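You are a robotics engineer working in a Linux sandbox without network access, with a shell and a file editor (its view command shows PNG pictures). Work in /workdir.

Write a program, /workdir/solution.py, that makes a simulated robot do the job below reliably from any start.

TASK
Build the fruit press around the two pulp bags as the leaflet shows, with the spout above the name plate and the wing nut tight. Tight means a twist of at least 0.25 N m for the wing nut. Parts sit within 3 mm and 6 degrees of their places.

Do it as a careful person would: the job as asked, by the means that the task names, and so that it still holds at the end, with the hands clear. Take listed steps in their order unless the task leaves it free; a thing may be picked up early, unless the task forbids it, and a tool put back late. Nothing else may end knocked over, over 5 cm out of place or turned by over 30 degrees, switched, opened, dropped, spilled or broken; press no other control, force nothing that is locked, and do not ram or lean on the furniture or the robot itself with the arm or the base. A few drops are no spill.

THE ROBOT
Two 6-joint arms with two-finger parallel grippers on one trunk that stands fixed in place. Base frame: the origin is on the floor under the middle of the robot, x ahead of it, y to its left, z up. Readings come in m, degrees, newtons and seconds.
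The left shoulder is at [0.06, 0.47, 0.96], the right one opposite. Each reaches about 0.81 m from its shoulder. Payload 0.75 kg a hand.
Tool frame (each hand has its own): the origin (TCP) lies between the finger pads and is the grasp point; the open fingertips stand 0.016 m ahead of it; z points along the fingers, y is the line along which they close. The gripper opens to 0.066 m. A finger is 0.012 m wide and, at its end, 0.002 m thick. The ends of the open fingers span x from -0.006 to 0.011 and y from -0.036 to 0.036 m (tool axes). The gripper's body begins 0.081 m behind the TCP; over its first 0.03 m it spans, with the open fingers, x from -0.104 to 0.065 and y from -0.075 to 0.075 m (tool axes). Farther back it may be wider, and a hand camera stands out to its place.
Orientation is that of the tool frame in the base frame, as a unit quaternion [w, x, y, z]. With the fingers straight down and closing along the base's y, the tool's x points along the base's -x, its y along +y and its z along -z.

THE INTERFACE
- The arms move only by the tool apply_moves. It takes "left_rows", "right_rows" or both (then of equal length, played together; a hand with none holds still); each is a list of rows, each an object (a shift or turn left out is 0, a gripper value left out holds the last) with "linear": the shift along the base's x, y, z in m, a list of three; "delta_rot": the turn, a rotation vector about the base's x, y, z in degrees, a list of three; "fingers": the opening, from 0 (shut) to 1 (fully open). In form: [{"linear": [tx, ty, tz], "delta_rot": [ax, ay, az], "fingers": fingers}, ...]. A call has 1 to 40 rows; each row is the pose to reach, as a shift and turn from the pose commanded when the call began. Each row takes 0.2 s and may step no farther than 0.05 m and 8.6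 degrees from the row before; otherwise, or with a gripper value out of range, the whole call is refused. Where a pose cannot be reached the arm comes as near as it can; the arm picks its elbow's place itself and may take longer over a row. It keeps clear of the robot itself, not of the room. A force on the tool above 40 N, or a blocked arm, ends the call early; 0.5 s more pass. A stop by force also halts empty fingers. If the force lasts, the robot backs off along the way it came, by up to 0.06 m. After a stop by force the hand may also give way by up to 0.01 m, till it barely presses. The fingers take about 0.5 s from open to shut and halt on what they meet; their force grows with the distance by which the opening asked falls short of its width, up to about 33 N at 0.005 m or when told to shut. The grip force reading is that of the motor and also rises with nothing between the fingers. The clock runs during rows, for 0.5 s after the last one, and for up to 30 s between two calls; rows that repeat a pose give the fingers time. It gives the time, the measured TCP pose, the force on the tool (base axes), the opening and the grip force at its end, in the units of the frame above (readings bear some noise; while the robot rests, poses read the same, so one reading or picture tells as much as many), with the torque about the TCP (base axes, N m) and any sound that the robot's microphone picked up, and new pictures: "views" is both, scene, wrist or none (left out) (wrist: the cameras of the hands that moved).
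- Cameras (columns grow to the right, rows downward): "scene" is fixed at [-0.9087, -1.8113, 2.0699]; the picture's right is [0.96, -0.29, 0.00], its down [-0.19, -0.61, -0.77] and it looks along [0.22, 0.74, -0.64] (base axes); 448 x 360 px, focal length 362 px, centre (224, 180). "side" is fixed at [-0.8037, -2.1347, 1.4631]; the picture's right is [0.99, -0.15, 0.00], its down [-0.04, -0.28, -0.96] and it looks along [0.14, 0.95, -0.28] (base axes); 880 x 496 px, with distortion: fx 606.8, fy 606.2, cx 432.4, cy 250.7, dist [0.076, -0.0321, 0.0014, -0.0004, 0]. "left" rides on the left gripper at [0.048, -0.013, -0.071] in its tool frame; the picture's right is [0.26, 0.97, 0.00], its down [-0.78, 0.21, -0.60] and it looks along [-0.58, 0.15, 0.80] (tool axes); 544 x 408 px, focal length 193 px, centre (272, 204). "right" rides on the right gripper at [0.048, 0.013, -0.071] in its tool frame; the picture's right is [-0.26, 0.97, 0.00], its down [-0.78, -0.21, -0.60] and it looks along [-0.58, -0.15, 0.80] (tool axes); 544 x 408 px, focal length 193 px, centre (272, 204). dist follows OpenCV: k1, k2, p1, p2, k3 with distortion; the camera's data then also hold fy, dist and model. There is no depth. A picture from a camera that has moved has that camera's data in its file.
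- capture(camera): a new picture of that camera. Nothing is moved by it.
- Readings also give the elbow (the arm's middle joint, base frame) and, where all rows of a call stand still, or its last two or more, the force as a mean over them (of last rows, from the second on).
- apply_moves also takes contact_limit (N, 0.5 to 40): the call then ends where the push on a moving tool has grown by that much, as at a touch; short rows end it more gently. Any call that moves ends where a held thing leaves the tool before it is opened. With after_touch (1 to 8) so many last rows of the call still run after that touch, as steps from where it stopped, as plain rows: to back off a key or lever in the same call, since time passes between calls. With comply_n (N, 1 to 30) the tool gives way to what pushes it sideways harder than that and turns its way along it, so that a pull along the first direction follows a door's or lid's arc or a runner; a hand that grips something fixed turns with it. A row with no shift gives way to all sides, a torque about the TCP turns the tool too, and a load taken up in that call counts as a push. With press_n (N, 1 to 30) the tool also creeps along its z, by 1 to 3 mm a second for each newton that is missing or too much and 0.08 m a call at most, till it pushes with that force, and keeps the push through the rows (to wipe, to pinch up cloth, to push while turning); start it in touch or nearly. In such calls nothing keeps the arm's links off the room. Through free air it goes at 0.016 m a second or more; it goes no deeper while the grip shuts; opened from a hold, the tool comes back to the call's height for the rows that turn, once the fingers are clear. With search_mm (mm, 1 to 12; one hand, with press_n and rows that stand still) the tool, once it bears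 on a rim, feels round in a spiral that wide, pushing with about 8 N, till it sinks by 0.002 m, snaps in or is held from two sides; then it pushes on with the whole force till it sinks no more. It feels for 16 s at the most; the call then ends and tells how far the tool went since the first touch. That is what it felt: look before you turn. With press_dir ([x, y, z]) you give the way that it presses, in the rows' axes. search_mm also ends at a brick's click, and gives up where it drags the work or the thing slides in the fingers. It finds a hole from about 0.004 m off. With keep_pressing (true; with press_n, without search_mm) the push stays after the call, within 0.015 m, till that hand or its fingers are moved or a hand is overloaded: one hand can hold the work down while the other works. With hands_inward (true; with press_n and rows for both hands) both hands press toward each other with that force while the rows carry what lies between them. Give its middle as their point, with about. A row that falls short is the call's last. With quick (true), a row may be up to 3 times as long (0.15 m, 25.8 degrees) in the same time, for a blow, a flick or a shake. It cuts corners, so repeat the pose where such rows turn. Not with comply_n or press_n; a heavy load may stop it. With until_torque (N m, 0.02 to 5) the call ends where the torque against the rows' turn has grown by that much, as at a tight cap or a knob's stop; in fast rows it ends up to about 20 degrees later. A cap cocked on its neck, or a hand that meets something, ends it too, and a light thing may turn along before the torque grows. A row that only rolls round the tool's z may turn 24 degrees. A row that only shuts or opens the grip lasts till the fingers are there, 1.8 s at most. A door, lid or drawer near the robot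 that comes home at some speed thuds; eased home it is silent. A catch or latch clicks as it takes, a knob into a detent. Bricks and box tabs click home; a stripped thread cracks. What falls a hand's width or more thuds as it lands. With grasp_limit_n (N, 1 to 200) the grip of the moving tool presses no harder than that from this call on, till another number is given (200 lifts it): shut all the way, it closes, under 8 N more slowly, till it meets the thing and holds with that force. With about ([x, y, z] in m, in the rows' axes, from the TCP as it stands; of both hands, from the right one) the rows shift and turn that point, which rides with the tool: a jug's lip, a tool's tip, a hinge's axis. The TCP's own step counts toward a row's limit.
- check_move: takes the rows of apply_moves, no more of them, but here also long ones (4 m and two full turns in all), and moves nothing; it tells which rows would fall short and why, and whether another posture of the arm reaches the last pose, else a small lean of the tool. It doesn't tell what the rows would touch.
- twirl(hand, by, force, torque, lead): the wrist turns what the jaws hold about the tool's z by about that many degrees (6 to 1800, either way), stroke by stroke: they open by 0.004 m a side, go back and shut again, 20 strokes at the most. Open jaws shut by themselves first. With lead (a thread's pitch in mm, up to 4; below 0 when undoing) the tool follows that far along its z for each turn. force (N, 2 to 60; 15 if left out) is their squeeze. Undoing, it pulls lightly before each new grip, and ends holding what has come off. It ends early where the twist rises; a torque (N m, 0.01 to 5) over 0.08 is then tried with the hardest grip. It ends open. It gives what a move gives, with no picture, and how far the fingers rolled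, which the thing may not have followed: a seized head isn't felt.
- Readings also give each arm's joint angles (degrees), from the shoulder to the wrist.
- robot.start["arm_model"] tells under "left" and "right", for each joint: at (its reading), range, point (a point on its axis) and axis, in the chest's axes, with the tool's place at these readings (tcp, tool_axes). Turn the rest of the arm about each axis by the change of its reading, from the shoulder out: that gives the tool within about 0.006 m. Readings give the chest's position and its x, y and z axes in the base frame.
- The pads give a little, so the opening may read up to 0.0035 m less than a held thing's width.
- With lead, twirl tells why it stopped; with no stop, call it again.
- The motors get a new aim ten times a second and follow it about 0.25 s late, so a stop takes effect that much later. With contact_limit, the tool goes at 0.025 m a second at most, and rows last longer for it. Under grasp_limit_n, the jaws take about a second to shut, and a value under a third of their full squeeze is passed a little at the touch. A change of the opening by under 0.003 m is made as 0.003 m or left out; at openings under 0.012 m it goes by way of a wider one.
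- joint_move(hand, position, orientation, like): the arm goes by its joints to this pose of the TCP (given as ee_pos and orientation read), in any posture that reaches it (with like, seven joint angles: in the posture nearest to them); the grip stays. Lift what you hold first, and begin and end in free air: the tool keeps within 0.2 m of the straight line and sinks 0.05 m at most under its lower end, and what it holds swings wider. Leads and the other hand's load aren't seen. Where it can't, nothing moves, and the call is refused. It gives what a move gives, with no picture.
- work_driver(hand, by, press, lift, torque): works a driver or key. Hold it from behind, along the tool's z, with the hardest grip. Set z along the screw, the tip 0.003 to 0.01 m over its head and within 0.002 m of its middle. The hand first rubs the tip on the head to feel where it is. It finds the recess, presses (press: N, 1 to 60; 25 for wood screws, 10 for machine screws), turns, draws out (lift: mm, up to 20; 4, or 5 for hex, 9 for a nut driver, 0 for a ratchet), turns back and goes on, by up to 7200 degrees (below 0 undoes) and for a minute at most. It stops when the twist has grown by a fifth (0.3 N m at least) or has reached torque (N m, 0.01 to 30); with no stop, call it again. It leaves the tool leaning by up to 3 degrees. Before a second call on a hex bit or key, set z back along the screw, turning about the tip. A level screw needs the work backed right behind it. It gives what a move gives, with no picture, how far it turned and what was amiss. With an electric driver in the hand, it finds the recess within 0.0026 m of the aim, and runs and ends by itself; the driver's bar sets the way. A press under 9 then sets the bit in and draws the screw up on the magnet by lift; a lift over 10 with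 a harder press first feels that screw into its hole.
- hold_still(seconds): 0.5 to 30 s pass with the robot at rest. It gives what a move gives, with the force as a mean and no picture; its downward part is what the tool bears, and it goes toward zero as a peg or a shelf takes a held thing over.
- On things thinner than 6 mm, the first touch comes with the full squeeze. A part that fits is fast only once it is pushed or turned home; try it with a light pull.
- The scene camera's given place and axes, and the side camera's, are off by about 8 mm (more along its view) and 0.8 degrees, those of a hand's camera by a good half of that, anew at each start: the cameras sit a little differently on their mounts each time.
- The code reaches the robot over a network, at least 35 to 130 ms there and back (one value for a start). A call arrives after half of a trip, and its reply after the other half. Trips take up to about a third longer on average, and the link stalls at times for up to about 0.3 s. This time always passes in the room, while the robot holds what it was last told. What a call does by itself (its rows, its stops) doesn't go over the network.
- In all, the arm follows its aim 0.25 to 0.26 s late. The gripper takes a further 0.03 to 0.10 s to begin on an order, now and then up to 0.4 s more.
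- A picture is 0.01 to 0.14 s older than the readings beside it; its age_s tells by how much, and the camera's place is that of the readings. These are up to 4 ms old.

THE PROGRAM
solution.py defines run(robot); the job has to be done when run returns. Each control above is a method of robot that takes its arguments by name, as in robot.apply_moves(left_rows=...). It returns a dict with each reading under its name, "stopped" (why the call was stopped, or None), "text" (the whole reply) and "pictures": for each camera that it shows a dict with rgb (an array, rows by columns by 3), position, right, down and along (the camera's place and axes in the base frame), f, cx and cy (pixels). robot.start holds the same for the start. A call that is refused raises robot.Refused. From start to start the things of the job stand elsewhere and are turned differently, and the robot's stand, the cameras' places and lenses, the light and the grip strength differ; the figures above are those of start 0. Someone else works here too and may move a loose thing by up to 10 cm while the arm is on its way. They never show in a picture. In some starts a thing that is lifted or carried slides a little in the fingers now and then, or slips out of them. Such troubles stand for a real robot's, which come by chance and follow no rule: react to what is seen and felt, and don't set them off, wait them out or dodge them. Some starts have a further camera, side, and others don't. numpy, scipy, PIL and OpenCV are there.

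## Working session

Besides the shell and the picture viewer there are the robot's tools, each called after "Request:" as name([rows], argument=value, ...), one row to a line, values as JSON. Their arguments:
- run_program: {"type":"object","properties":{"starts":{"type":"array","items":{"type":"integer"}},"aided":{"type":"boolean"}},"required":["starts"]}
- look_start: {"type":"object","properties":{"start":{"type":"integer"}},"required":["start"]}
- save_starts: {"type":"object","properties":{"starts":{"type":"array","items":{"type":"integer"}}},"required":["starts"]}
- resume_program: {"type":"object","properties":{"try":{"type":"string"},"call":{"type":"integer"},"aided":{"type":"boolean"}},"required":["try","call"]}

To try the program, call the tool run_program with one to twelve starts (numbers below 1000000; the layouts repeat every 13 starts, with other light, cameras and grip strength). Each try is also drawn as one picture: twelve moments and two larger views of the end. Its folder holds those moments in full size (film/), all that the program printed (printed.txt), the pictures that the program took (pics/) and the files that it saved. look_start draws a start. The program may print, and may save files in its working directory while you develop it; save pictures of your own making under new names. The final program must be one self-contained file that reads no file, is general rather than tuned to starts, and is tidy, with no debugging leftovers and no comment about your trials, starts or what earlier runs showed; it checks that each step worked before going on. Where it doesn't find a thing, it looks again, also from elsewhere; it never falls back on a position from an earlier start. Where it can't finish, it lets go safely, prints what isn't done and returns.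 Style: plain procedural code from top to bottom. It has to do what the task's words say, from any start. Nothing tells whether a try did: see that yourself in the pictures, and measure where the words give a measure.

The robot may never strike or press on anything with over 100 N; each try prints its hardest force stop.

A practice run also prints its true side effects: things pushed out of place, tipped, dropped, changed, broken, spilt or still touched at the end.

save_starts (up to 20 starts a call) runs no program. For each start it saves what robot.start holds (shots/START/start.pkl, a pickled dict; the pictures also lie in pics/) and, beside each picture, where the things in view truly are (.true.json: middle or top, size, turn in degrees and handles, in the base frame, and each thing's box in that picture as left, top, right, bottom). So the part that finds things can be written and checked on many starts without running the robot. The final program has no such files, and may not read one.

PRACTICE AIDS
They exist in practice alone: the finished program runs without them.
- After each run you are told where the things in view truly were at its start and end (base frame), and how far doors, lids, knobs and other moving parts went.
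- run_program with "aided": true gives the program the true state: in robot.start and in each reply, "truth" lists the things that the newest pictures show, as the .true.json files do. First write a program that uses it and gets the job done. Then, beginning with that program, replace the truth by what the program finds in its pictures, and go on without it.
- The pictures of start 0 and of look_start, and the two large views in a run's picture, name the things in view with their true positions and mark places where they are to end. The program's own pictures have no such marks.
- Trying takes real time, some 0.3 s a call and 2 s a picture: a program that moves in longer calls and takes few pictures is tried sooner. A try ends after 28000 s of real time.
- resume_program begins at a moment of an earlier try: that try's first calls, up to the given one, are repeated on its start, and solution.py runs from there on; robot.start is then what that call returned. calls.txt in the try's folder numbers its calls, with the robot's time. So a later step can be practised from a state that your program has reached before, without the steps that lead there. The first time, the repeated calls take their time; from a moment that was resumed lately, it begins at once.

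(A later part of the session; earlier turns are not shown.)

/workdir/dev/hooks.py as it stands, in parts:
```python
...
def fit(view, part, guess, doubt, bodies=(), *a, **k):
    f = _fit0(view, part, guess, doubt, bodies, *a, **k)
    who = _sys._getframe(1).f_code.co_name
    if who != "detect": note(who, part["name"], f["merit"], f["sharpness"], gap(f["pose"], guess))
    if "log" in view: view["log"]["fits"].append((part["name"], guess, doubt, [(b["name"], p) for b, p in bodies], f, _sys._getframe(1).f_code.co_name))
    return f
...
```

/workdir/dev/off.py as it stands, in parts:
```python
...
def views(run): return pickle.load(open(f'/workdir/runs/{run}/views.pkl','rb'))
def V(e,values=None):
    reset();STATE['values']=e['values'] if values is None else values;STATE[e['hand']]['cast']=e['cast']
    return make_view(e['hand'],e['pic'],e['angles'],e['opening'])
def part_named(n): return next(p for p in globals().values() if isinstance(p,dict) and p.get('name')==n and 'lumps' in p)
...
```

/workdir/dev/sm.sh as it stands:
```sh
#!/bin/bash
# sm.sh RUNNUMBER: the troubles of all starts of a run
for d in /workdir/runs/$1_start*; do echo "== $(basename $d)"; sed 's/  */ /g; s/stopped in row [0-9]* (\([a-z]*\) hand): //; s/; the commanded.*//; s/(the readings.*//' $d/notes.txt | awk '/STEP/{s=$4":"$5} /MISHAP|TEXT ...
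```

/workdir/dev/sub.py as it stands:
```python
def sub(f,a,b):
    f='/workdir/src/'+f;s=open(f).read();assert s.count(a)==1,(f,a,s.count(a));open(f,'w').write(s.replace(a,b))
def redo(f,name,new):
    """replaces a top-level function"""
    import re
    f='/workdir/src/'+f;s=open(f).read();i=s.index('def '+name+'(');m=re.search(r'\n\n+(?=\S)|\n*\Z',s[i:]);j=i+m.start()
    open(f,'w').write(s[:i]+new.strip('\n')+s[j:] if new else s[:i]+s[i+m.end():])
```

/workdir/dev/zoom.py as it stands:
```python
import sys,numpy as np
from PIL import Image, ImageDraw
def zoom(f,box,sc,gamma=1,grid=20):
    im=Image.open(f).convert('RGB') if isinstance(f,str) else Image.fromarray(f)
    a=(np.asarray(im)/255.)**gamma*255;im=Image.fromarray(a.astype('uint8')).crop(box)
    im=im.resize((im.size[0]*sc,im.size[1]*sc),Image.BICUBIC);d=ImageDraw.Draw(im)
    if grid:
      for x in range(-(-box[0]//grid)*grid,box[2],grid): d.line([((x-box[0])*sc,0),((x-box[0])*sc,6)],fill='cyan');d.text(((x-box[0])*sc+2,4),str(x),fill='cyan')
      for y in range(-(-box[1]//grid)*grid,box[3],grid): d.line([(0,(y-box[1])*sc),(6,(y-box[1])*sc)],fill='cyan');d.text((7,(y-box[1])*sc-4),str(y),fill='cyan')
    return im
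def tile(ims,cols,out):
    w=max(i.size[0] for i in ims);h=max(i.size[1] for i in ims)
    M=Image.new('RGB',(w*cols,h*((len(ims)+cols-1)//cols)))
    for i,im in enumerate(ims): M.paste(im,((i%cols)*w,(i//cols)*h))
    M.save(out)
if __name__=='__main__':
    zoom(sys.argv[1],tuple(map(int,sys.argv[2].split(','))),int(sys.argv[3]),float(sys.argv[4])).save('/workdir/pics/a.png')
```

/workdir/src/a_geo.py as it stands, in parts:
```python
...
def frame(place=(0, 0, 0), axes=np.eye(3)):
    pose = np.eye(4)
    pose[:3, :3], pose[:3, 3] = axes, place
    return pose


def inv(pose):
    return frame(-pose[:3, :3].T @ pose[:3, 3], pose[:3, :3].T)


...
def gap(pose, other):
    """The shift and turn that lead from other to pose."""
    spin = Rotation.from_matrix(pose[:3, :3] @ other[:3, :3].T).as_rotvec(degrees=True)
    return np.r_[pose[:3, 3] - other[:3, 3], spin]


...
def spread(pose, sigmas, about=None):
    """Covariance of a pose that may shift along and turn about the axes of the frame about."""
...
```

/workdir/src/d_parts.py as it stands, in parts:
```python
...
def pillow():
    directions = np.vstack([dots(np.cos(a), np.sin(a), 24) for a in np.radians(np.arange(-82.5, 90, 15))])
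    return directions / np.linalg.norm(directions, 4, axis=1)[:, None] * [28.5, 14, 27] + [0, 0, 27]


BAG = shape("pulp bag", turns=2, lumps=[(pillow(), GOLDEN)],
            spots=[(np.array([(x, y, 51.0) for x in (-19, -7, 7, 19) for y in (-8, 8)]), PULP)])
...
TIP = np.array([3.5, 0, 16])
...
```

```bash
cd /workdir; cat dev/hooks.py dev/s5.py dev/off.py dev/sv.py dev/lg.py; cat dev/dry.py; dev/sm.sh 031
```

```text
# ---- development hooks
import pickle as _pk, time as _tm, traceback as _tb, sys as _sys, base64 as _b64
np.set_printoptions(precision=1, suppress=True, linewidth=170)
_VIEWS, _N, _OUT = [], [0], []
def note(*a):
    _OUT.append(f"[{_N[0]} v{len(_VIEWS)-1}] " + " ".join(f"{x:.2f}" if isinstance(x, (float, np.floating)) else str(x) for x in a))
_look0, _take0 = look, take_readings
def take_readings(reply):
    _take0(reply)
    if reply is not STATE["robot"].start: _N[0] += 1
    if reply.get("stopped"): note("STOPPED", reply["stopped"])
    for l in reply["text"].split("\n"):
        if not l.startswith(("time", "left", "right", "chest", "stops so far")) and l.strip() and l != reply.get("stopped") and "picture" not in l[:60] and ".png" not in l: note("TEXT", l[:200])
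def look(hand):
    v = _look0(hand)
    p = STATE["reply"]["pictures"][hand]
    v["log"] = dict(hand=hand, pic={k: p[k] for k in ("rgb", "f", "cx", "cy")}, angles=v["angles"], opening=v["opening"], values=STATE["values"].copy(),
                    cast=STATE[hand]["cast"], truth=STATE["reply"].get("truth"), call=_N[0], who=_sys._getframe(1).f_code.co_name, fits=[])
    _VIEWS.append(v["log"])
    return v
_fit0 = fit
def fit(view, part, guess, doubt, bodies=(), *a, **k):
    f = _fit0(view, part, guess, doubt, bodies, *a, **k)
    who = _sys._getframe(1).f_code.co_name
    if who != "detect": note(who, part["name"], f["merit"], f["sharpness"], gap(f["pose"], guess))
    if "log" in view: view["log"]["fits"].append((part["name"], guess, doubt, [(b["name"], p) for b, p in bodies], f, _sys._getframe(1).f_code.co_name))
    return f
import io as _io
class _P(_pk.Pickler):
    def persistent_id(self, o): return o["name"] if isinstance(o, dict) and "lumps" in o else None
class _U(_pk.Unpickler):
    def persistent_load(self, n): return next(p for p in globals().values() if isinstance(p, dict) and p.get("name") == n and "lumps" in p)
_STATES, _LOG = {}, {}
def _dump():
    f = _io.BytesIO(); _P(f).dump(({k: v for k, v in STATE.items() if k not in ("robot", "reply", "sightings")}, _N[0])); return f.getvalue()
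def checkpoint(name):
    open(f"ck_{name}.pkl", "wb").write(_dump())
    note("CHECKPOINT", name, "time", STATE["reply"]["time"])
def restore(robot, blob):
    s, _N[0] = _U(_io.BytesIO(_b64.b64decode(blob))).load()
    STATE.update(s, robot=robot)
    take_readings(robot.start)
class _Proxy:
    def __init__(self, robot): self._r, self.start, self.Refused = robot, robot.start, robot.Refused
    def __getattr__(self, name):
        def call(*a, **k):
            if name == "check_move": return self._r.check_move(*a, **k)
            _STATES[_N[0]] = _dump()
            r = getattr(self._r, name)(*a, **k)
            f, who = _sys._getframe(1), []
            while f and f.f_code.co_name != "main": who.append(f.f_code.co_name); f = f.f_back
            _LOG[_N[0] + 1] = dict({q: v for q, v in r.items() if q not in ("pictures", "text")}, who=who[::-1], hand="left" if "left_rows" in k else "right", rows=len(k.get("left_rows") or k.get("right_rows") or []))
            return r
        return call
_run0, _begin0 = run, begin
def begin(robot):
    restore(robot, BLOB) if "BLOB" in globals() else _begin0(robot)
def run(robot):
    t = _tm.time()
    try:
        main(_Proxy(robot))
    except Exception:
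        note(_tb.format_exc()); print(_tb.format_exc().strip().split("\n")[-1][:150])
    _STATES[_N[0]] = _dump()
    _pk.dump(_VIEWS, open("views.pkl", "wb")); _pk.dump((_STATES, _LOG), open("log.pkl", "wb"))
    note("real", _tm.time() - t, "cpu", _tm.process_time())
    open("notes.txt", "w").write("\n".join(_OUT) + "\n")
def main(robot):
    _run0(robot)
"""offline harness: loads the program's source into this namespace"""
import glob,pickle,sys,time
for _f in sorted(glob.glob('/workdir/src/[a-y]_*.py')): exec(compile(open(_f).read(),_f,'exec'))
from zoom import zoom,tile
np.set_printoptions(precision=2,suppress=True,linewidth=170)
def reset(): STATE.clear();STATE.update(values=np.zeros(30),left={},right={},sightings=[],marks={},misfit=0.0,loose=[],built=[],press=frame())
def draw(view,items,box=None,sc=3,gamma=.8,out=None):
    from PIL import ImageDraw
    pts=[seen_edges(view,*it)[1] for it in items];U=np.vstack(pts+[np.zeros((0,2))])
    if box is None: box=(max(0,int(U[:,0].min())-14),max(0,int(U[:,1].min())-14),min(544,int(U[:,0].max())+14),min(408,int(U[:,1].max())+14)) if len(U) else (0,0,544,408)
    if out: sc=max(1,int(min(out[0]/(box[2]-box[0]),out[1]/(box[3]-box[1]))))
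    im=zoom(view['image'].astype(np.uint8),box,sc,gamma,40);d=ImageDraw.Draw(im)
    for P,col in zip(pts,['lime','cyan','yellow','magenta','white','blue']*9):
        for x,y in (P+.5-box[:2])*sc: d.rectangle([x-(sc>1),y-(sc>1),x,y],fill=col)
    return im
def views(run): return pickle.load(open(f'/workdir/runs/{run}/views.pkl','rb'))
def V(e,values=None):
    reset();STATE['values']=e['values'] if values is None else values;STATE[e['hand']]['cast']=e['cast']
    return make_view(e['hand'],e['pic'],e['angles'],e['opening'])
def part_named(n): return next(p for p in globals().values() if isinstance(p,dict) and p.get('name')==n and 'lumps' in p)
import io
class _U(pickle.Unpickler):
    def persistent_load(self,n): return part_named(n)
def logs(run):
    S,L=pickle.load(open(f'/workdir/runs/{run}/log.pkl','rb'));return S,L
def setstate(b): STATE.clear();STATE.update(_U(io.BytesIO(b)).load()[0])
def note(*a): print(*a)
"""sv.py run view... : draws the fits of views (green: result, 'g' flag: guess; 'f' flag: full picture)"""
from off import *
W=views(sys.argv[1]);fl=[a for a in sys.argv[2:] if not a.lstrip('-').isdigit()];ims=[];ids=[int(a) for a in sys.argv[2:] if a not in fl]
cols=1 if len(ids)==1 else 2 if len(ids)<=4 else 3;sz=(1090//cols,820//cols)
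for i in ids:
    e=W[i];v=V(e)
    it=[(part_named(n),g if 'g' in fl else f['pose'],[(part_named(b),p) for b,p in B]) for n,g,d,B,f,who in e['fits'] if n!='fingers' and (who!='detect' or f['merit']>.15)]
    U=np.vstack([project(v,apply(X,p['corners'])) for p,X,_ in it]+[np.zeros((0,2))])
    bx=(0,0,544,408) if 'f' in fl or not len(U) else tuple(map(int,np.r_[(U.min(0)-12).clip(0,[500,370]),(U.max(0)+12).clip(30,[544,408])]))
    im=draw(v,[] if 'n' in fl else it,bx,out=(sz[0]*1.5,sz[1]*1.5));k=min(sz[0]/im.size[0],sz[1]/im.size[1]);ims.append(im.resize((int(im.size[0]*k),int(im.size[1]*k))))
tile(ims,cols,'../pics/a.png')
"""lg.py run a b: the calls of a run"""
from off import *
np.set_printoptions(precision=1)
S,L=logs(sys.argv[1])
f=lambda v:' '.join(f'{x:.1f}' for x in v)
for n in range(int(sys.argv[2]),int(sys.argv[3])+1):
    if n not in L: continue
    r=L[n];h=r['hand'];setstate(S[n])
    print(n,'>'.join(w for w in r['who'][-4:] if w not in('send','_look0')),r['rows'],'|',f(tool_pose(h)[:3,3]),'| err',f(gap(tool_pose(h),aim(h))),'| F',f(r[h+'_force']),'| Tz',r[h+'_ft_torque'][2],'op',round(STATE[h]['opening'],1),*(['| dq',f(STATE[h]['angles']-STATE[h]['aim']),'q',STATE[h]['angles'].astype(int)] if len(sys.argv)>4 else []))
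"""dry.py layouts...: plans the whole job without the simulator"""
from off import *
import off,json,traceback
N={'press base':BASE,'juice pan':PAN,'pulp bag':BAG,'basket stave':STAVE,'basket hoop':HOOP,'pressing plate':PLATE,'spacer block':SPACER,'thrust washer':WASHER,'wing nut':NUT}
def layout(s):
    seen={}
    for f in glob.glob(f'/workdir/shots/{s}/pics/*.true.json'):
        d=json.load(open(f));d=d if isinstance(d,list) else next(v for v in d.values() if isinstance(v,list))
        for t in d:
            if t['name'] in N: seen[(t['name'],tuple(t['centre']))]=t
    out=[]
    for t in seen.values():
        p=N[t['name']];X=frame([*(1000*np.array(t['centre'][:2])),1000*t['foot_top_z'][0]],rz(t['yaw']-90*(p is BASE or p is PAN)))
        out.append((p,X@frame([-11.5,0,0]) if p is PAN else X))
    st=[X for p,X in out if p is STAVE];out.append((RACK,frame([*np.mean([X[:2,3] for X in st],0),TABLE],st[0][:3,:3])))
    for p,xy in ((WASHER,(400,-400)),(NUT,(440,-470))):
        if not any(q is p for q,_ in out): out.append((p,frame([*xy,TABLE],rz(20))))
    return out
M={}
def fsend(hand,path,opening=None,gain=0,**o):
    arm=STATE[hand];f=sys._getframe(1);who=[]
    while f: who.append(f.f_code.co_name);f=f.f_back
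    Q=np.array(path);M['rows']=M.get('rows',0)+len(path)+2.5
    M['lim']=min(M.get('lim',99),(Q-[-175,-104,2,-175,-105,-175]).min(),([175,70,178,175,126,175]-Q).min())
    M['sing']=min(M.get('sing',99),Q[:,4].min())
    P=[links(hand,q)[0] for q in path]
    M['step']=max([M.get('step',0)]+[size(gap(a,b)[3:]) for a,b in zip(P,P[1:])])
    if opening is not None: arm["opening"]=max(opening,M.get("w",12)-1.5)
    if 'travel' in who or 'park' in who or 'view_from_above' in who:
        pts=obstacles(bodies());M['clear']=min([M.get('clear',99)]+[clearance(p,arm['opening'],pts) for p in P[::2]])
    if M.get('clear',99)<M.get('c0',4): M['c0']=M['clear'];print('(',who[1:4],M['clear'].round(1),min(bodies(),key=lambda b:min(clearance(p,arm['opening'],obstacles([b])) for p in P))[0]['name'],np.argmin([clearance(p,arm['opening'],pts) for p in P]),len(P),end=') ')
    if who[1]=='haul': path[-1]=path[-1].copy();path[-1][0]=arm['angles'][0]+(path[-1][0]-arm['angles'][0])/4
    arm['aim']=arm['angles']=path[-1];STATE['reply']={'stopped':None,'time':0};return True
_c=off.close_on
def fclose(hand,part): M['w']=part['width'];_c(hand,part)
off.close_on=fclose;off.send=fsend;off.look=lambda h:{'hand':h,'tool':tool_pose(h)}
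off.fit=off.refine=lambda v,p,g,*a,**k:{'pose':g.copy(),'merit':.8,'sharpness':.8}
def fnote(*a):
    if a[0]=='room': M['room']=a[1]
    if a[0]=='GRIP': print(f'{a[1]}x{a[2]-1}',end=' ')
    if a[0]=='MISHAP':
        fr=[f for f,_ in traceback.walk_tb(sys.exc_info()[2])];l=fr[-1].f_locals
        print('!!',a[1],[f.f_code.co_name for f in fr[-4:-1]],*([motor_angles(l['hand'],g).astype(int) for g in l['goals']] if 'goals' in l and 'start' in l else []),end=' ')
off.note=fnote;off.back_off=lambda r:None;off.TRIES=1
for s in map(int,sys.argv[1:]):
    reset();L=layout(s);STATE.update(loose=[t for t in L if t[0] is not BASE],press=[X for p,X in L if p is BASE][0],built=[(BASE,frame())],busy='right',brought=False)
    for h in HANDS: q=motor_angles(h,frame([380,SHOULDER[h][1],1030],DOWN));STATE[h].update(load=None,aim=q,angles=q,opening=66)
    R=[];print(s,end=': ')
    for st in STEPS[1:-1]:
        M.clear()
        try: persist(*st[1:])
        except RuntimeError: print(st[0],end=' ');break
        R.append(dict(M))
    for k,f in (('room',min),('clear',min),('lim',min),('sing',min),('step',max)):
        c=[(r[k],STEPS[i+1][0]) for i,r in enumerate(R) if k in r]
        if c: v,n=f(c);print(f'{k} {v:.1f} {n};',end=' ')
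    print('t',int(sum(r.get('rows',0) for r in R)*.2))
== 031_start14
== 031_start15
3:pulp [299 v51] MISHAP the pulp bag does not go down
3:pulp [338 v52] MISHAP the pulp bag does not go down
3:pulp [356 v55] MISHAP the pulp bag does not sit at its place
3:pulp [414 v59] MISHAP the pulp bag does not go down
3:pulp [432 v62] MISHAP the pulp bag does not sit at its place
3:pulp [474 v68] MISHAP the pulp bag does not sit at its place
== 031_start16
4:pulp [360 v62] MISHAP the pulp bag does not sit at its place
4:pulp [366 v63] MISHAP the force on the tool passed its limit at 48 N 
4:pulp [372 v64] MISHAP the force on the tool passed its limit at 46 N 
4:pulp [378 v65] MISHAP the force on the tool passed its limit at 45 N 
4:pulp [384 v66] MISHAP the force on the tool passed its limit at 42 N 
4:pulp [390 v67] MISHAP the force on the tool passed its limit at 47 N 
== 031_start17
1:base [68 v26] MISHAP the spacer is not where it was
3:pulp [227 v45] MISHAP the pulp bag needs another grip
3:pulp [294 v51] MISHAP the pulp bag does not go down
3:pulp [311 v54] MISHAP the pulp bag does not sit at its place
3:pulp [370 v58] MISHAP the pulp bag does not go down
3:pulp [387 v61] MISHAP the pulp bag does not sit at its place
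3:pulp [462 v68] MISHAP the pulp bag does not go down
== 031_start19
13:hoop [591 v96] MISHAP the hoop is not where it was
16:spacer [697 v114] MISHAP a place is out of reach
16:spacer [701 v115] MISHAP a place is out of reach
16:spacer [705 v116] MISHAP a place is out of reach
16:spacer [709 v117] MISHAP a place is out of reach
16:spacer [713 v118] MISHAP a place is out of reach
16:spacer [717 v119] MISHAP a place is out of reach
== 031_start24sed: can't read /workdir/runs/031_start14/notes.txt: No such file or directory
sed: can't read /workdir/runs/031_start24/notes.txt: No such file or directory
```

```bash
cd /workdir; awk '/STEP 3/{p=1} p' runs/031_start15/notes.txt | sed 's/  */ /g; s/\[ /[/g; s/\. / /g' | cut -c1-110 | head -70
```

```text
[239 v47] STEP 3 pulp bag 692.90
[244 v48] sight_loose pulp bag 0.44 0.49 [-1.2 0.5 0.3 0 0 -0.1]
[251 v49] sight_load pulp bag 0.41 0.45 [-0.2 0.6 1.2 -0 -0.2 0.4]
[251 v49] sight_load pulp bag 0.42 0.52 [2.7 0.6 3.6 0.3 -9.2 1.1]
[251 v49] room 5.77
[262 v50] sight_load pulp bag 0.40 0.48 [0.4 -0.4 0.9 -0.3 -0.2 0.1]
[262 v50] sight_load pulp bag 0.43 0.59 [-0 -3.5 2 -8.5 1 0.6]
[262 v50] sight_press base 0.46 0.65 [0.6 -0.7 1.6 -0.1 0.1 -0.2]
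[262 v50] miss [-1 -1.2 0.5 0.2 0.5 -0.3]
[267 v51] sight_load pulp bag 0.42 0.50 [0.3 0 0.2 -0.2 -0.3 0 ]
[267 v51] sight_load pulp bag 0.48 0.62 [-0.2 -2.6 1.6 -7.8 1 0.7]
[267 v51] sight_press base 0.47 0.67 [-0.1 0 0.1 -0 0 -0.1]
[267 v51] miss [0.6 -0.8 1.4 -0.1 0.1 0.1]
[270 v51] down 0 [0.2 -0.7 4.1 -1 -0.3 0.5]
[278 v51] down 0 [0.6 -0.9 4.1 -0.6 -0 0.1]
[285 v51] down 0 [-0 -1 4 -0.8 -0.3 -0.1]
[291 v51] down 0 [-0.5 0.1 4.3 -0.6 -0.4 -0.1]
[299 v51] down 0 [1.4 -1.5 4 -0.8 -0.6 0.3]
[299 v51] MISHAP the pulp bag does not go down
[301 v51] room 6.29
[308 v52] sight_load pulp bag 0.42 0.50 [0.1 -0.3 -0 -0.2 -0.2 0 ]
[308 v52] sight_load pulp bag 0.45 0.60 [-0.4 -3.5 1 -8.5 1.1 0.7]
[308 v52] sight_press base 0.46 0.65 [0.2 0.3 -0 -0.3 -0.2 0.2]
[308 v52] miss [0.3 0.1 0.5 0 0.3 0.3]
[311 v52] down 0 [1.8 -1.9 4.3 -0.7 -0.5 0.3]
[316 v52] down 0 [0.3 -1.4 4 -0.7 -0.2 -0 ]
[324 v52] down 0 [-0.6 -0.4 3.8 -0.9 -0.2 0.3]
[332 v52] down 0 [-0.2 -1.4 3.8 -0.9 -0.5 0.3]
[338 v52] down 0 [0.9 -0.3 4.1 -0.6 -0.4 0.3]
[338 v52] MISHAP the pulp bag does not go down
[353 v53] find_press base 0.49 0.67 [-0.3 -0.7 -0.6 -0.1 0.1 -0.2]
[354 v54] check_seat pulp bag 0.01 0.02 [0.2 -0 0.1 0 0.2 -0 ]
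[354 v54] check_seat pulp bag 0.02 0.06 [-0.8 1.5 -1.8 -1 -0.7 0.2]
[354 v54] SITS pulp bag 0.01 0.02 [0.2 -0 0.1 0 0.2 -0 ]
[356 v55] check_seat pulp bag 0.01 0.02 [0.1 -0.5 0.1 0.3 0 -0.1]
[356 v55] check_seat pulp bag 0.01 0.03 [1 -1 0.9 1.4 1 -0.6]
[356 v55] SITS pulp bag 0.01 0.01 [0.1 -0.5 0.1 0.3 0 -0.1]
[356 v55] MISHAP the pulp bag does not sit at its place
[361 v56] find_press base 0.49 0.67 [-0.2 0.4 0.2 0 0.1 0.1]
[364 v57] sight_loose pulp bag 0.50 0.56 [-1.2 0.7 -0 -0 0 -0.7]
[371 v58] sight_load pulp bag 0.39 0.50 [-0.6 -0.8 -0.4 -0.3 0.1 0.5]
[371 v58] sight_load pulp bag 0.45 0.62 [-3.5 -1.7 0.4 -2.4 7.8 1.2]
[371 v58] room 6.35
[380 v59] sight_load pulp bag 0.40 0.49 [0.6 0.3 -0.2 -0.2 -0.3 0.1]
[380 v59] sight_load pulp bag 0.43 0.59 [0 -3.1 1 -8.8 1.3 0.7]
[380 v59] sight_press base 0.46 0.65 [0.1 -0.1 1.2 -0.1 0 -0 ]
[380 v59] miss [0.1 0.4 1 0.4 0.1 -0.2]
[383 v59] down 0 [0.6 -0.7 4.3 -0.9 -0.3 0.4]
[390 v59] down 0 [0.6 -1.4 4.2 -0.8 -0.6 0.3]
[398 v59] down 0 [0.5 -1.6 4.2 -0.9 -0.4 -0.1]
[406 v59] down 0 [1.2 -1.7 4.6 -0.6 -0.3 -0.1]
[414 v59] down 0 [-0.7 -0.4 4.1 -0.9 -0.2 0.2]
[414 v59] MISHAP the pulp bag does not go down
[429 v60] find_press base 0.50 0.67 [-0 -0.6 -0.6 -0.1 0.2 0 ]
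[430 v61] check_seat pulp bag 0.01 0.02 [0.1 -0 0.1 0 0.1 -0 ]
[430 v61] check_seat pulp bag 0.02 0.05 [1.2 0.7 0.1 -0.6 1 -0.5]
[430 v61] SITS pulp bag 0.01 0.02 [0.1 -0 0.1 0 0.1 -0 ]
[432 v62] check_seat pulp bag 0.01 0.03 [-0.5 -0.1 -0.2 0 -0.3 0 ]
[432 v62] check_seat pulp bag 0.01 0.04 [2.7 5.6 1.7 -2.6 2.8 -0.9]
[432 v62] SITS pulp bag 0.01 0.01 [-0.5 -0.1 -0.2 0 -0.3 0 ]
[432 v62] MISHAP the pulp bag does not sit at its place
[437 v63] find_press base 0.49 0.67 [-0.1 0.3 0.2 -0.1 0.2 0 ]
[440 v64] sight_loose pulp bag 0.49 0.54 [-1.4 0.6 -0.1 -0 0 -1.3]
[447 v65] sight_load pulp bag 0.44 0.51 [-0.7 -0.9 -0.4 -0.4 0.2 0.5]
[447 v65] sight_load pulp bag 0.45 0.61 [-2.7 -1.7 0.3 -2.2 6.3 1.2]
[447 v65] room 6.95
[456 v66] sight_load pulp bag 0.44 0.55 [0.5 -0.3 -0.4 -0.2 -0.3 0.3]
[456 v66] sight_load pulp bag 0.46 0.58 [0.5 -0.7 -0.5 -1.1 -0.4 0.5]
[456 v66] sight_press base 0.48 0.68 [0.3 0.4 1.3 -0.1 0 0 ]
[456 v66] miss [1.1 -0.1 2 0.2 0.1 0 ]
```

```bash
cd /workdir; awk '/STEP 3/{p=1} /STEP 5/{p=0} p' runs/031_start19/notes.txt | sed 's/  */ /g; s/\[ /[/g; s/\. / /g' | cut -c1-110 | head -50; ls -t dev/*.py | head -5; cat dev/x2.py
```

```text
[219 v41] STEP 3 pulp bag 627.20
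[224 v42] sight_loose pulp bag 0.46 0.52 [0.9 1.1 0.4 0 0 -0.5]
[232 v43] sight_load pulp bag 0.45 0.51 [-0.5 0.3 1.6 0.5 -0 0.4]
[232 v43] sight_load pulp bag 0.51 0.64 [1.6 1.3 3.8 3.8 -7.3 1.2]
[232 v43] room 5.94
[243 v44] sight_load pulp bag 0.51 0.57 [0.4 0.2 0.8 -0.2 -0.5 0.4]
[243 v44] sight_load pulp bag 0.52 0.64 [0.2 -1.2 2 -5.4 0.4 0.9]
[243 v44] sight_press base 0.57 0.81 [-0.1 0.3 2.5 -0.1 0.1 -0.8]
[243 v44] miss [-1.8 -1.9 3.1 -0.1 0.5 -1.1]
[247 v45] sight_load pulp bag 0.54 0.61 [0.2 0 0.1 -0.1 -0.4 0.4]
[247 v45] sight_load pulp bag 0.54 0.68 [-0.3 -2.1 1.4 -6.9 1.1 0.9]
[247 v45] sight_press base 0.55 0.78 [0.1 -0.3 0.3 -0.1 -0 0 ]
[247 v45] miss [-0 -0.9 0.1 0 0.4 -0.1]
[250 v45] down 0 [-0.1 -1 1.9 -0.6 -0.1 -0 ]
[253 v46] check_seat pulp bag 0.60 0.68 [-0.2 -1 1.5 0.2 -1.7 -0.4]
[253 v46] check_seat pulp bag 0.64 0.74 [0.4 0.2 0.8 4.6 -3.4 -0.6]
[253 v46] SITS pulp bag 0.60 0.64 [-0.2 -1 1.5 0.2 -1.7 -0.4]
[253 v46] STEP 4 pulp bag 725.80
[257 v47] sight_loose pulp bag 0.45 0.51 [2.8 1.1 0.3 0 0 -0.8]
[264 v48] sight_load pulp bag 0.41 0.47 [-0.4 0.1 1.5 0.3 -0.1 0.3]
[264 v48] sight_load pulp bag 0.52 0.63 [1.3 1.2 3.6 3.6 -6.6 1.1]
[264 v48] room 5.79
[272 v49] sight_load pulp bag 0.42 0.52 [0.5 0.2 0.4 -0.1 -0.2 0.2]
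[272 v49] sight_load pulp bag 0.46 0.57 [1.2 3.2 0.8 7.9 -2.5 0.5]
[272 v49] sight_press base 0.56 0.79 [0.2 0.2 -0.4 -0.1 0 0.6]
[272 v49] miss [-0.4 -0.1 -0.2 -0 0.2 0.5]
[275 v49] down 0 [-0.9 0.1 1.5 -0.3 0.2 -0 ]
[278 v50] check_seat pulp bag 0.59 0.68 [-0.3 -0 1.2 -0.2 -1.8 0.7]
[278 v50] check_seat pulp bag 0.55 0.72 [0.4 1.5 0.6 4.6 -3.7 0.7]
[278 v50] SITS pulp bag 0.59 0.55 [-0.3 -0 1.2 -0.2 -1.8 0.7]
dev/q4.py
dev/q3.py
dev/q2.py
dev/dry.py
dev/s5.py
def main(robot):
    restore(robot, BLOB)
    hand = "right"; LOWEST[3] = -135
    sight_press(look(hand), 3)
    for point, lean in (([14, 0, 37], 50), ([18, 0, 50], 50), ([28, 0, 46], 52)):
        grip, back = grip_at(rz(180) @ point, 180, lean), frame([0, 0, -22])
        move(hand, STATE["press"] @ grip @ back @ back, opening=36)
        sight_press(look(hand), 3)
        settle(hand, STATE["press"] @ grip @ back, 2)
        sink(hand, STATE["press"] @ grip)
        note(point, fingers(hand, 0)); look(hand)
        start = aim(hand); d = -start[:3, 2] * [1, 1, 0]; d /= size(d)
        try:
            for k in (1, 2):
                move(hand, shifted(start, d * 22 * k), pace=10, free=False)
                note(STATE["reply"]["right_force"], STATE[hand]["opening"], gap(tool_pose(hand), aim(hand)))
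            move(hand, tool_pose(hand), pace=10, free=False)
        except Mishap as m: note("lost")
        base = tool_pose(hand) @ inv(grip)
        STATE["press"] = frame([*base[:2, 3], TABLE], rz(yaw(base)))
        fingers(hand, 36)
        move(hand, aim(hand) @ back @ back, pace=8)
        sight_press(look(hand), 10)
```

```bash
cd /workdir/dev; cat q4.py; python - <<'E'
from sub import *
sub('d_parts.py',"np.linalg.norm(directions, 4, axis=1)[:, None] * [28.5, 14, 27] + [0, 0, 27]","np.linalg.norm(directions, 3.7, axis=1)[:, None] * [29.5, 14.7, 27.3] + [0, 0, 27.5]")
E
```

```text
from off import *
S,L=logs('031_start19');setstate(S[696])
print([(p['name'],x[:3,3].round()) for p,x in STATE['loose']])
```

```bash
cd /workdir/dev; python sv.py 031_start19 42 43 44 46 && echo ok
```

```text
ok
```

View /workdir/pics/a.png

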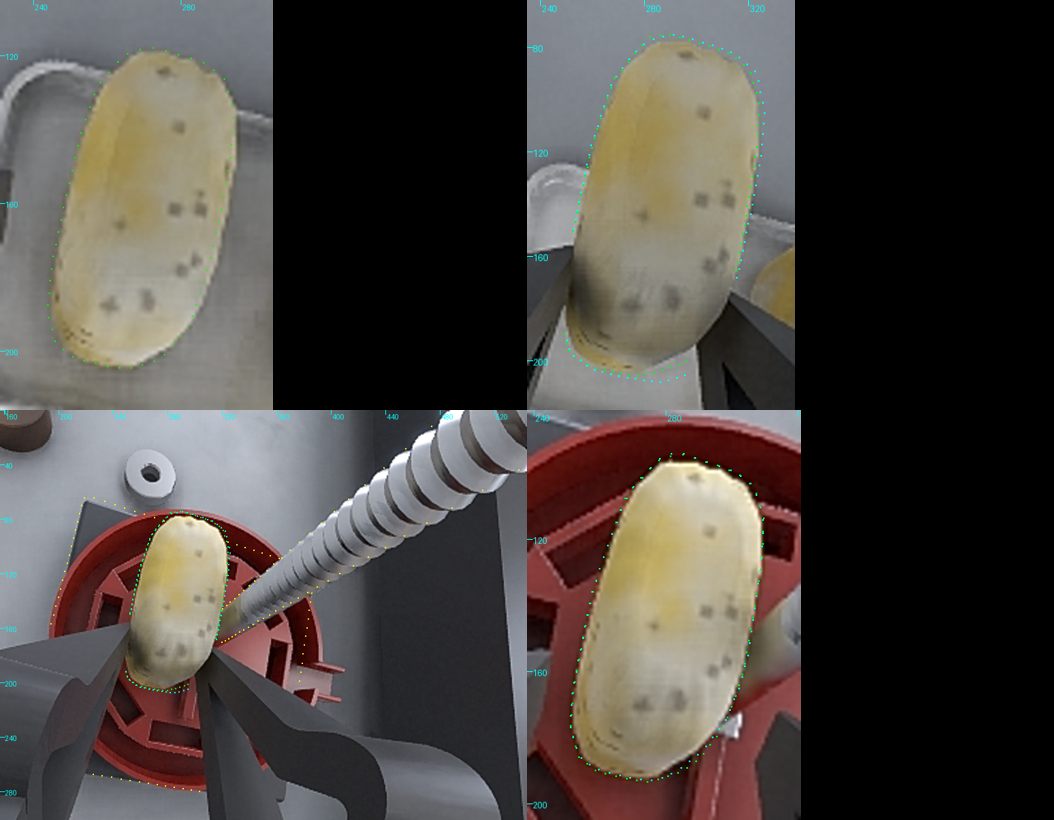

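```bash
cd /workdir/dev; cat > r1.py <<'E'
from off import *
np.set_printoptions(precision=1)
for run in sys.argv[1:]:
    W=views(run);n=0
    for i,e in enumerate(W):
        F=[f for f in e['fits'] if f[0]=='pulp bag' and f[5] in('sight_loose','sight_load','check_seat')]
        if not F: continue
        n+=1
        if n>9: break
        v=V(e);nm,g,d,B,f,who=F[0];B=[(part_named(b),p) for b,p in B]
        if who=='sight_load': ds=[spread(g,s,v['tool']@frame(TIP)) for s in ([1.2,.5,1,.7,1.2,.7],[5,1,5,6,12,6])]
        else: ds=[x[2] for x in F]
        out=[]
        for d in ds:
            r=fit(v,BAG,g,d,B);loc=gap(inv(g)@r['pose'],frame());out.append(f"{r['merit']:.2f} {r['sharpness']:.2f} {loc}")
        print(run[-2:],i,who[6:],' | '.join(out).replace('  ',' ').replace('  ',' '))
E
python r1.py 031_start19 031_start15 031_start16 031_start17
```

```text
19 42 loose 0.58 0.65 [ 1.3 -0.1 -0.1 0. -0. -0.3]
19 43 load 0.56 0.63 [ 0.4 -0.1 0.2 0.4 -0.1 0.3] | 0.66 0.73 [ 2.1 -0.1 0.4 0.6 -4.7 2. ]
19 44 load 0.56 0.64 [ 0.4 -0.3 -0.9 0.1 0. 0.1] | 0.58 0.70 [ 1.5 -0.3 -1.2 0.4 -2.4 1.2]
19 45 load 0.56 0.64 [ 0.6 -0.5 -1.6 -0.1 0.1 -0.1] | 0.61 0.67 [-1.2 -0.3 -2.3 0.5 6.6 -0.7]
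19 46 seat 0.63 0.71 [ 1.8 -0.9 -0.5 0.8 0.5 -0.7] | 0.66 0.75 [ 0.5 -0.6 -1.5 1.6 5.1 -1.1]
19 47 loose 0.57 0.65 [ 2.9 -0.9 -0. 0.1 -0. -0.7]
19 48 load 0.56 0.62 [ 0.3 -0.1 0.2 0.3 -0.1 0.3] | 0.65 0.72 [ 1.3 0.4 0.2 1.4 -3.1 2. ]
19 49 load 0.49 0.60 [ 0.2 -0.2 -0.7 0.2 0.1 0.3] | 0.60 0.67 [-2.7 0.3 -1.4 1.4 8.9 0.1]
19 50 seat 0.62 0.74 [ 0.8 -1.1 -0.6 1. 0. 0.4] | 0.65 0.75 [-0.3 -0.9 -1.6 1.7 4. 0.3]
15 48 loose 0.59 0.67 [-1.4 -0.1 -0.1 0. -0. 0.3]
15 49 load 0.48 0.52 [ 0.4 0. 0.1 0.1 -0.2 0.5] | 0.64 0.70 [ 2. 0.4 0.4 1.1 -4.8 3.1]
15 50 load 0.46 0.58 [ 1.1 -0.1 -0.8 0.2 -0.1 0.1] | 0.53 0.61 [-0.6 0.8 -1.1 2. 5.2 0.6]
15 51 load 0.47 0.58 [ 0.5 -0.4 -1.2 0.2 0.1 -0.1] | 0.55 0.61 [-1.3 0.3 -2. 1.6 6.5 -0. ]
15 52 load 0.42 0.53 [ 0.5 -0.5 -1.3 0.1 0.1 -0.1] | 0.54 0.62 [-0.8 0.2 -2.3 1.6 6.1 0.1]
15 54 seat 0.01 0.03 [ 0. 0.2 0.1 -0.2 0. -0. ] | 0.02 0.07 [-2.8 -0.5 -1.8 0.3 -1.3 -0.7]
15 55 seat 0.01 0.03 [-0.1 0.6 0.3 -0.4 -0. -0.1] | 0.01 0.05 [-4. 2.1 1.7 -2. -2.9 -0.1]
15 57 loose 0.53 0.59 [ 0.1 -1.4 -0.2 -0. -0. -0.3]
15 58 load 0.46 0.53 [-0. 0. -1.2 -0.3 0.5 0.2] | 0.59 0.71 [ 3.2 0.7 -3.1 1.3 -3.3 2.3]
16 51 loose 0.40 0.48 [ 0.9 -1.1 -0.1 -0.1 0. 4. ]
16 52 load 0.41 0.49 [-0.7 0.2 -1.6 -0.3 0.6 0.3] | 0.61 0.72 [ 2.6 -0.4 -3.4 -0.4 -3.6 2.4]
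16 53 load 0.38 0.53 [-0.1 0.1 -1.2 0. 0.2 0.2] | 0.49 0.65 [ 0.4 0.7 -3.1 1.6 2.7 1. ]
16 54 seat 0.53 0.68 [ 0.9 -1.4 0. 1.3 0.2 0.1] | 0.54 0.70 [ 0.8 -1.2 -0.7 1.8 1.6 0.2]
16 55 loose 0.40 0.50 [-1.6 2.2 -0.3 -0. -0. -0.4]
16 56 load 0.16 0.21 [ 0.6 0.5 -1.4 -0.1 0.3 0.1] | 0.62 0.75 [-1.1 1.3 -2.3 -1.1 6.8 10.7]
16 57 load 0.19 0.30 [ 0. 0.8 -1.1 -0.2 0.4 0.3] | 0.50 0.61 [-3.2 2.5 -1.5 1.4 10.3 8.9]
16 58 load 0.34 0.38 [ 0.2 0.1 -0.7 -0.2 0.3 0.2] | 0.58 0.69 [ 2. 1. 3.1 -2.4 -9.4 7.1]
16 59 load 0.37 0.40 [ 0.5 -0. -0.8 -0.1 0.3 0.1] | 0.58 0.68 [ 2.2 1. 2.7 -2. -8.8 6.6]
17 44 loose 0.59 0.67 [-0.5 -1.5 -0.1 0.1 -0. -1.5]
17 45 load 0.54 0.61 [-0.1 -0.2 0.1 0.4 -0.2 0. ] | 0.62 0.72 [ 1.5 0.4 0.6 1.5 -4.5 1.4]
17 47 loose 0.48 0.53 [-5.8 -1.2 -0.6 -0.1 -0. -1.3]
17 48 load 0.47 0.51 [-0.8 -0.1 -2. -0.2 0.5 -0.1] | 0.65 0.72 [ 4.2 0.4 -5.6 1.6 -3.7 1.8]
17 49 load 0.39 0.53 [-0. -0.2 -1.4 -0.1 0.3 -0.2] | 0.55 0.67 [ 1.2 1.1 -5.6 2.8 6.4 -0.5]
17 50 load 0.38 0.52 [-0. -0.3 -1.4 -0.2 0.3 -0.2] | 0.57 0.68 [ 0.8 1.2 -5.8 3.2 8. -0.8]
17 51 load 0.37 0.54 [-0.2 -0.3 -1.3 -0.3 0.3 -0.2] | 0.53 0.67 [ 1.6 0.8 -6. 2.5 6.2 -0.6]
17 53 seat 0.03 0.09 [ 0.1 -0.3 -0.2 0.3 0.1 0.1] | 0.05 0.15 [ 0.8 -0.3 -0.1 1.4 0.5 0.5]
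17 54 seat 0.03 0.10 [-0.2 -2.4 -1.4 1.3 -0.3 0.7] | 0.08 0.26 [-7.1 -1.1 -3. 5.9 -4.9 6.2]
```

```bash
cd /workdir; ls runs/031_start19 runs/031_start19/film | head -40; du -sh runs; df -h /workdir | tail -1; free -m | head -2
```

```text
runs/031_start19:
calls.txt
film
film.png
log.pkl
notes.txt
pics
printed.txt
solution.py
views.pkl

runs/031_start19/film:
00_0s.png
01_60s.png
02_126s.png
03_186s.png
04_297s.png
05_460s.png
06_710s.png
07_928s.png
08_1148s.png
09_1346s.png
10_1656s.png
11_1998s.png
1.9G	runs
/dev/vda        252G  3.4G   78G   5% /
               total        used        free      shared  buff/cache   available
Mem:            3984         352        3244          13         609        3632
```

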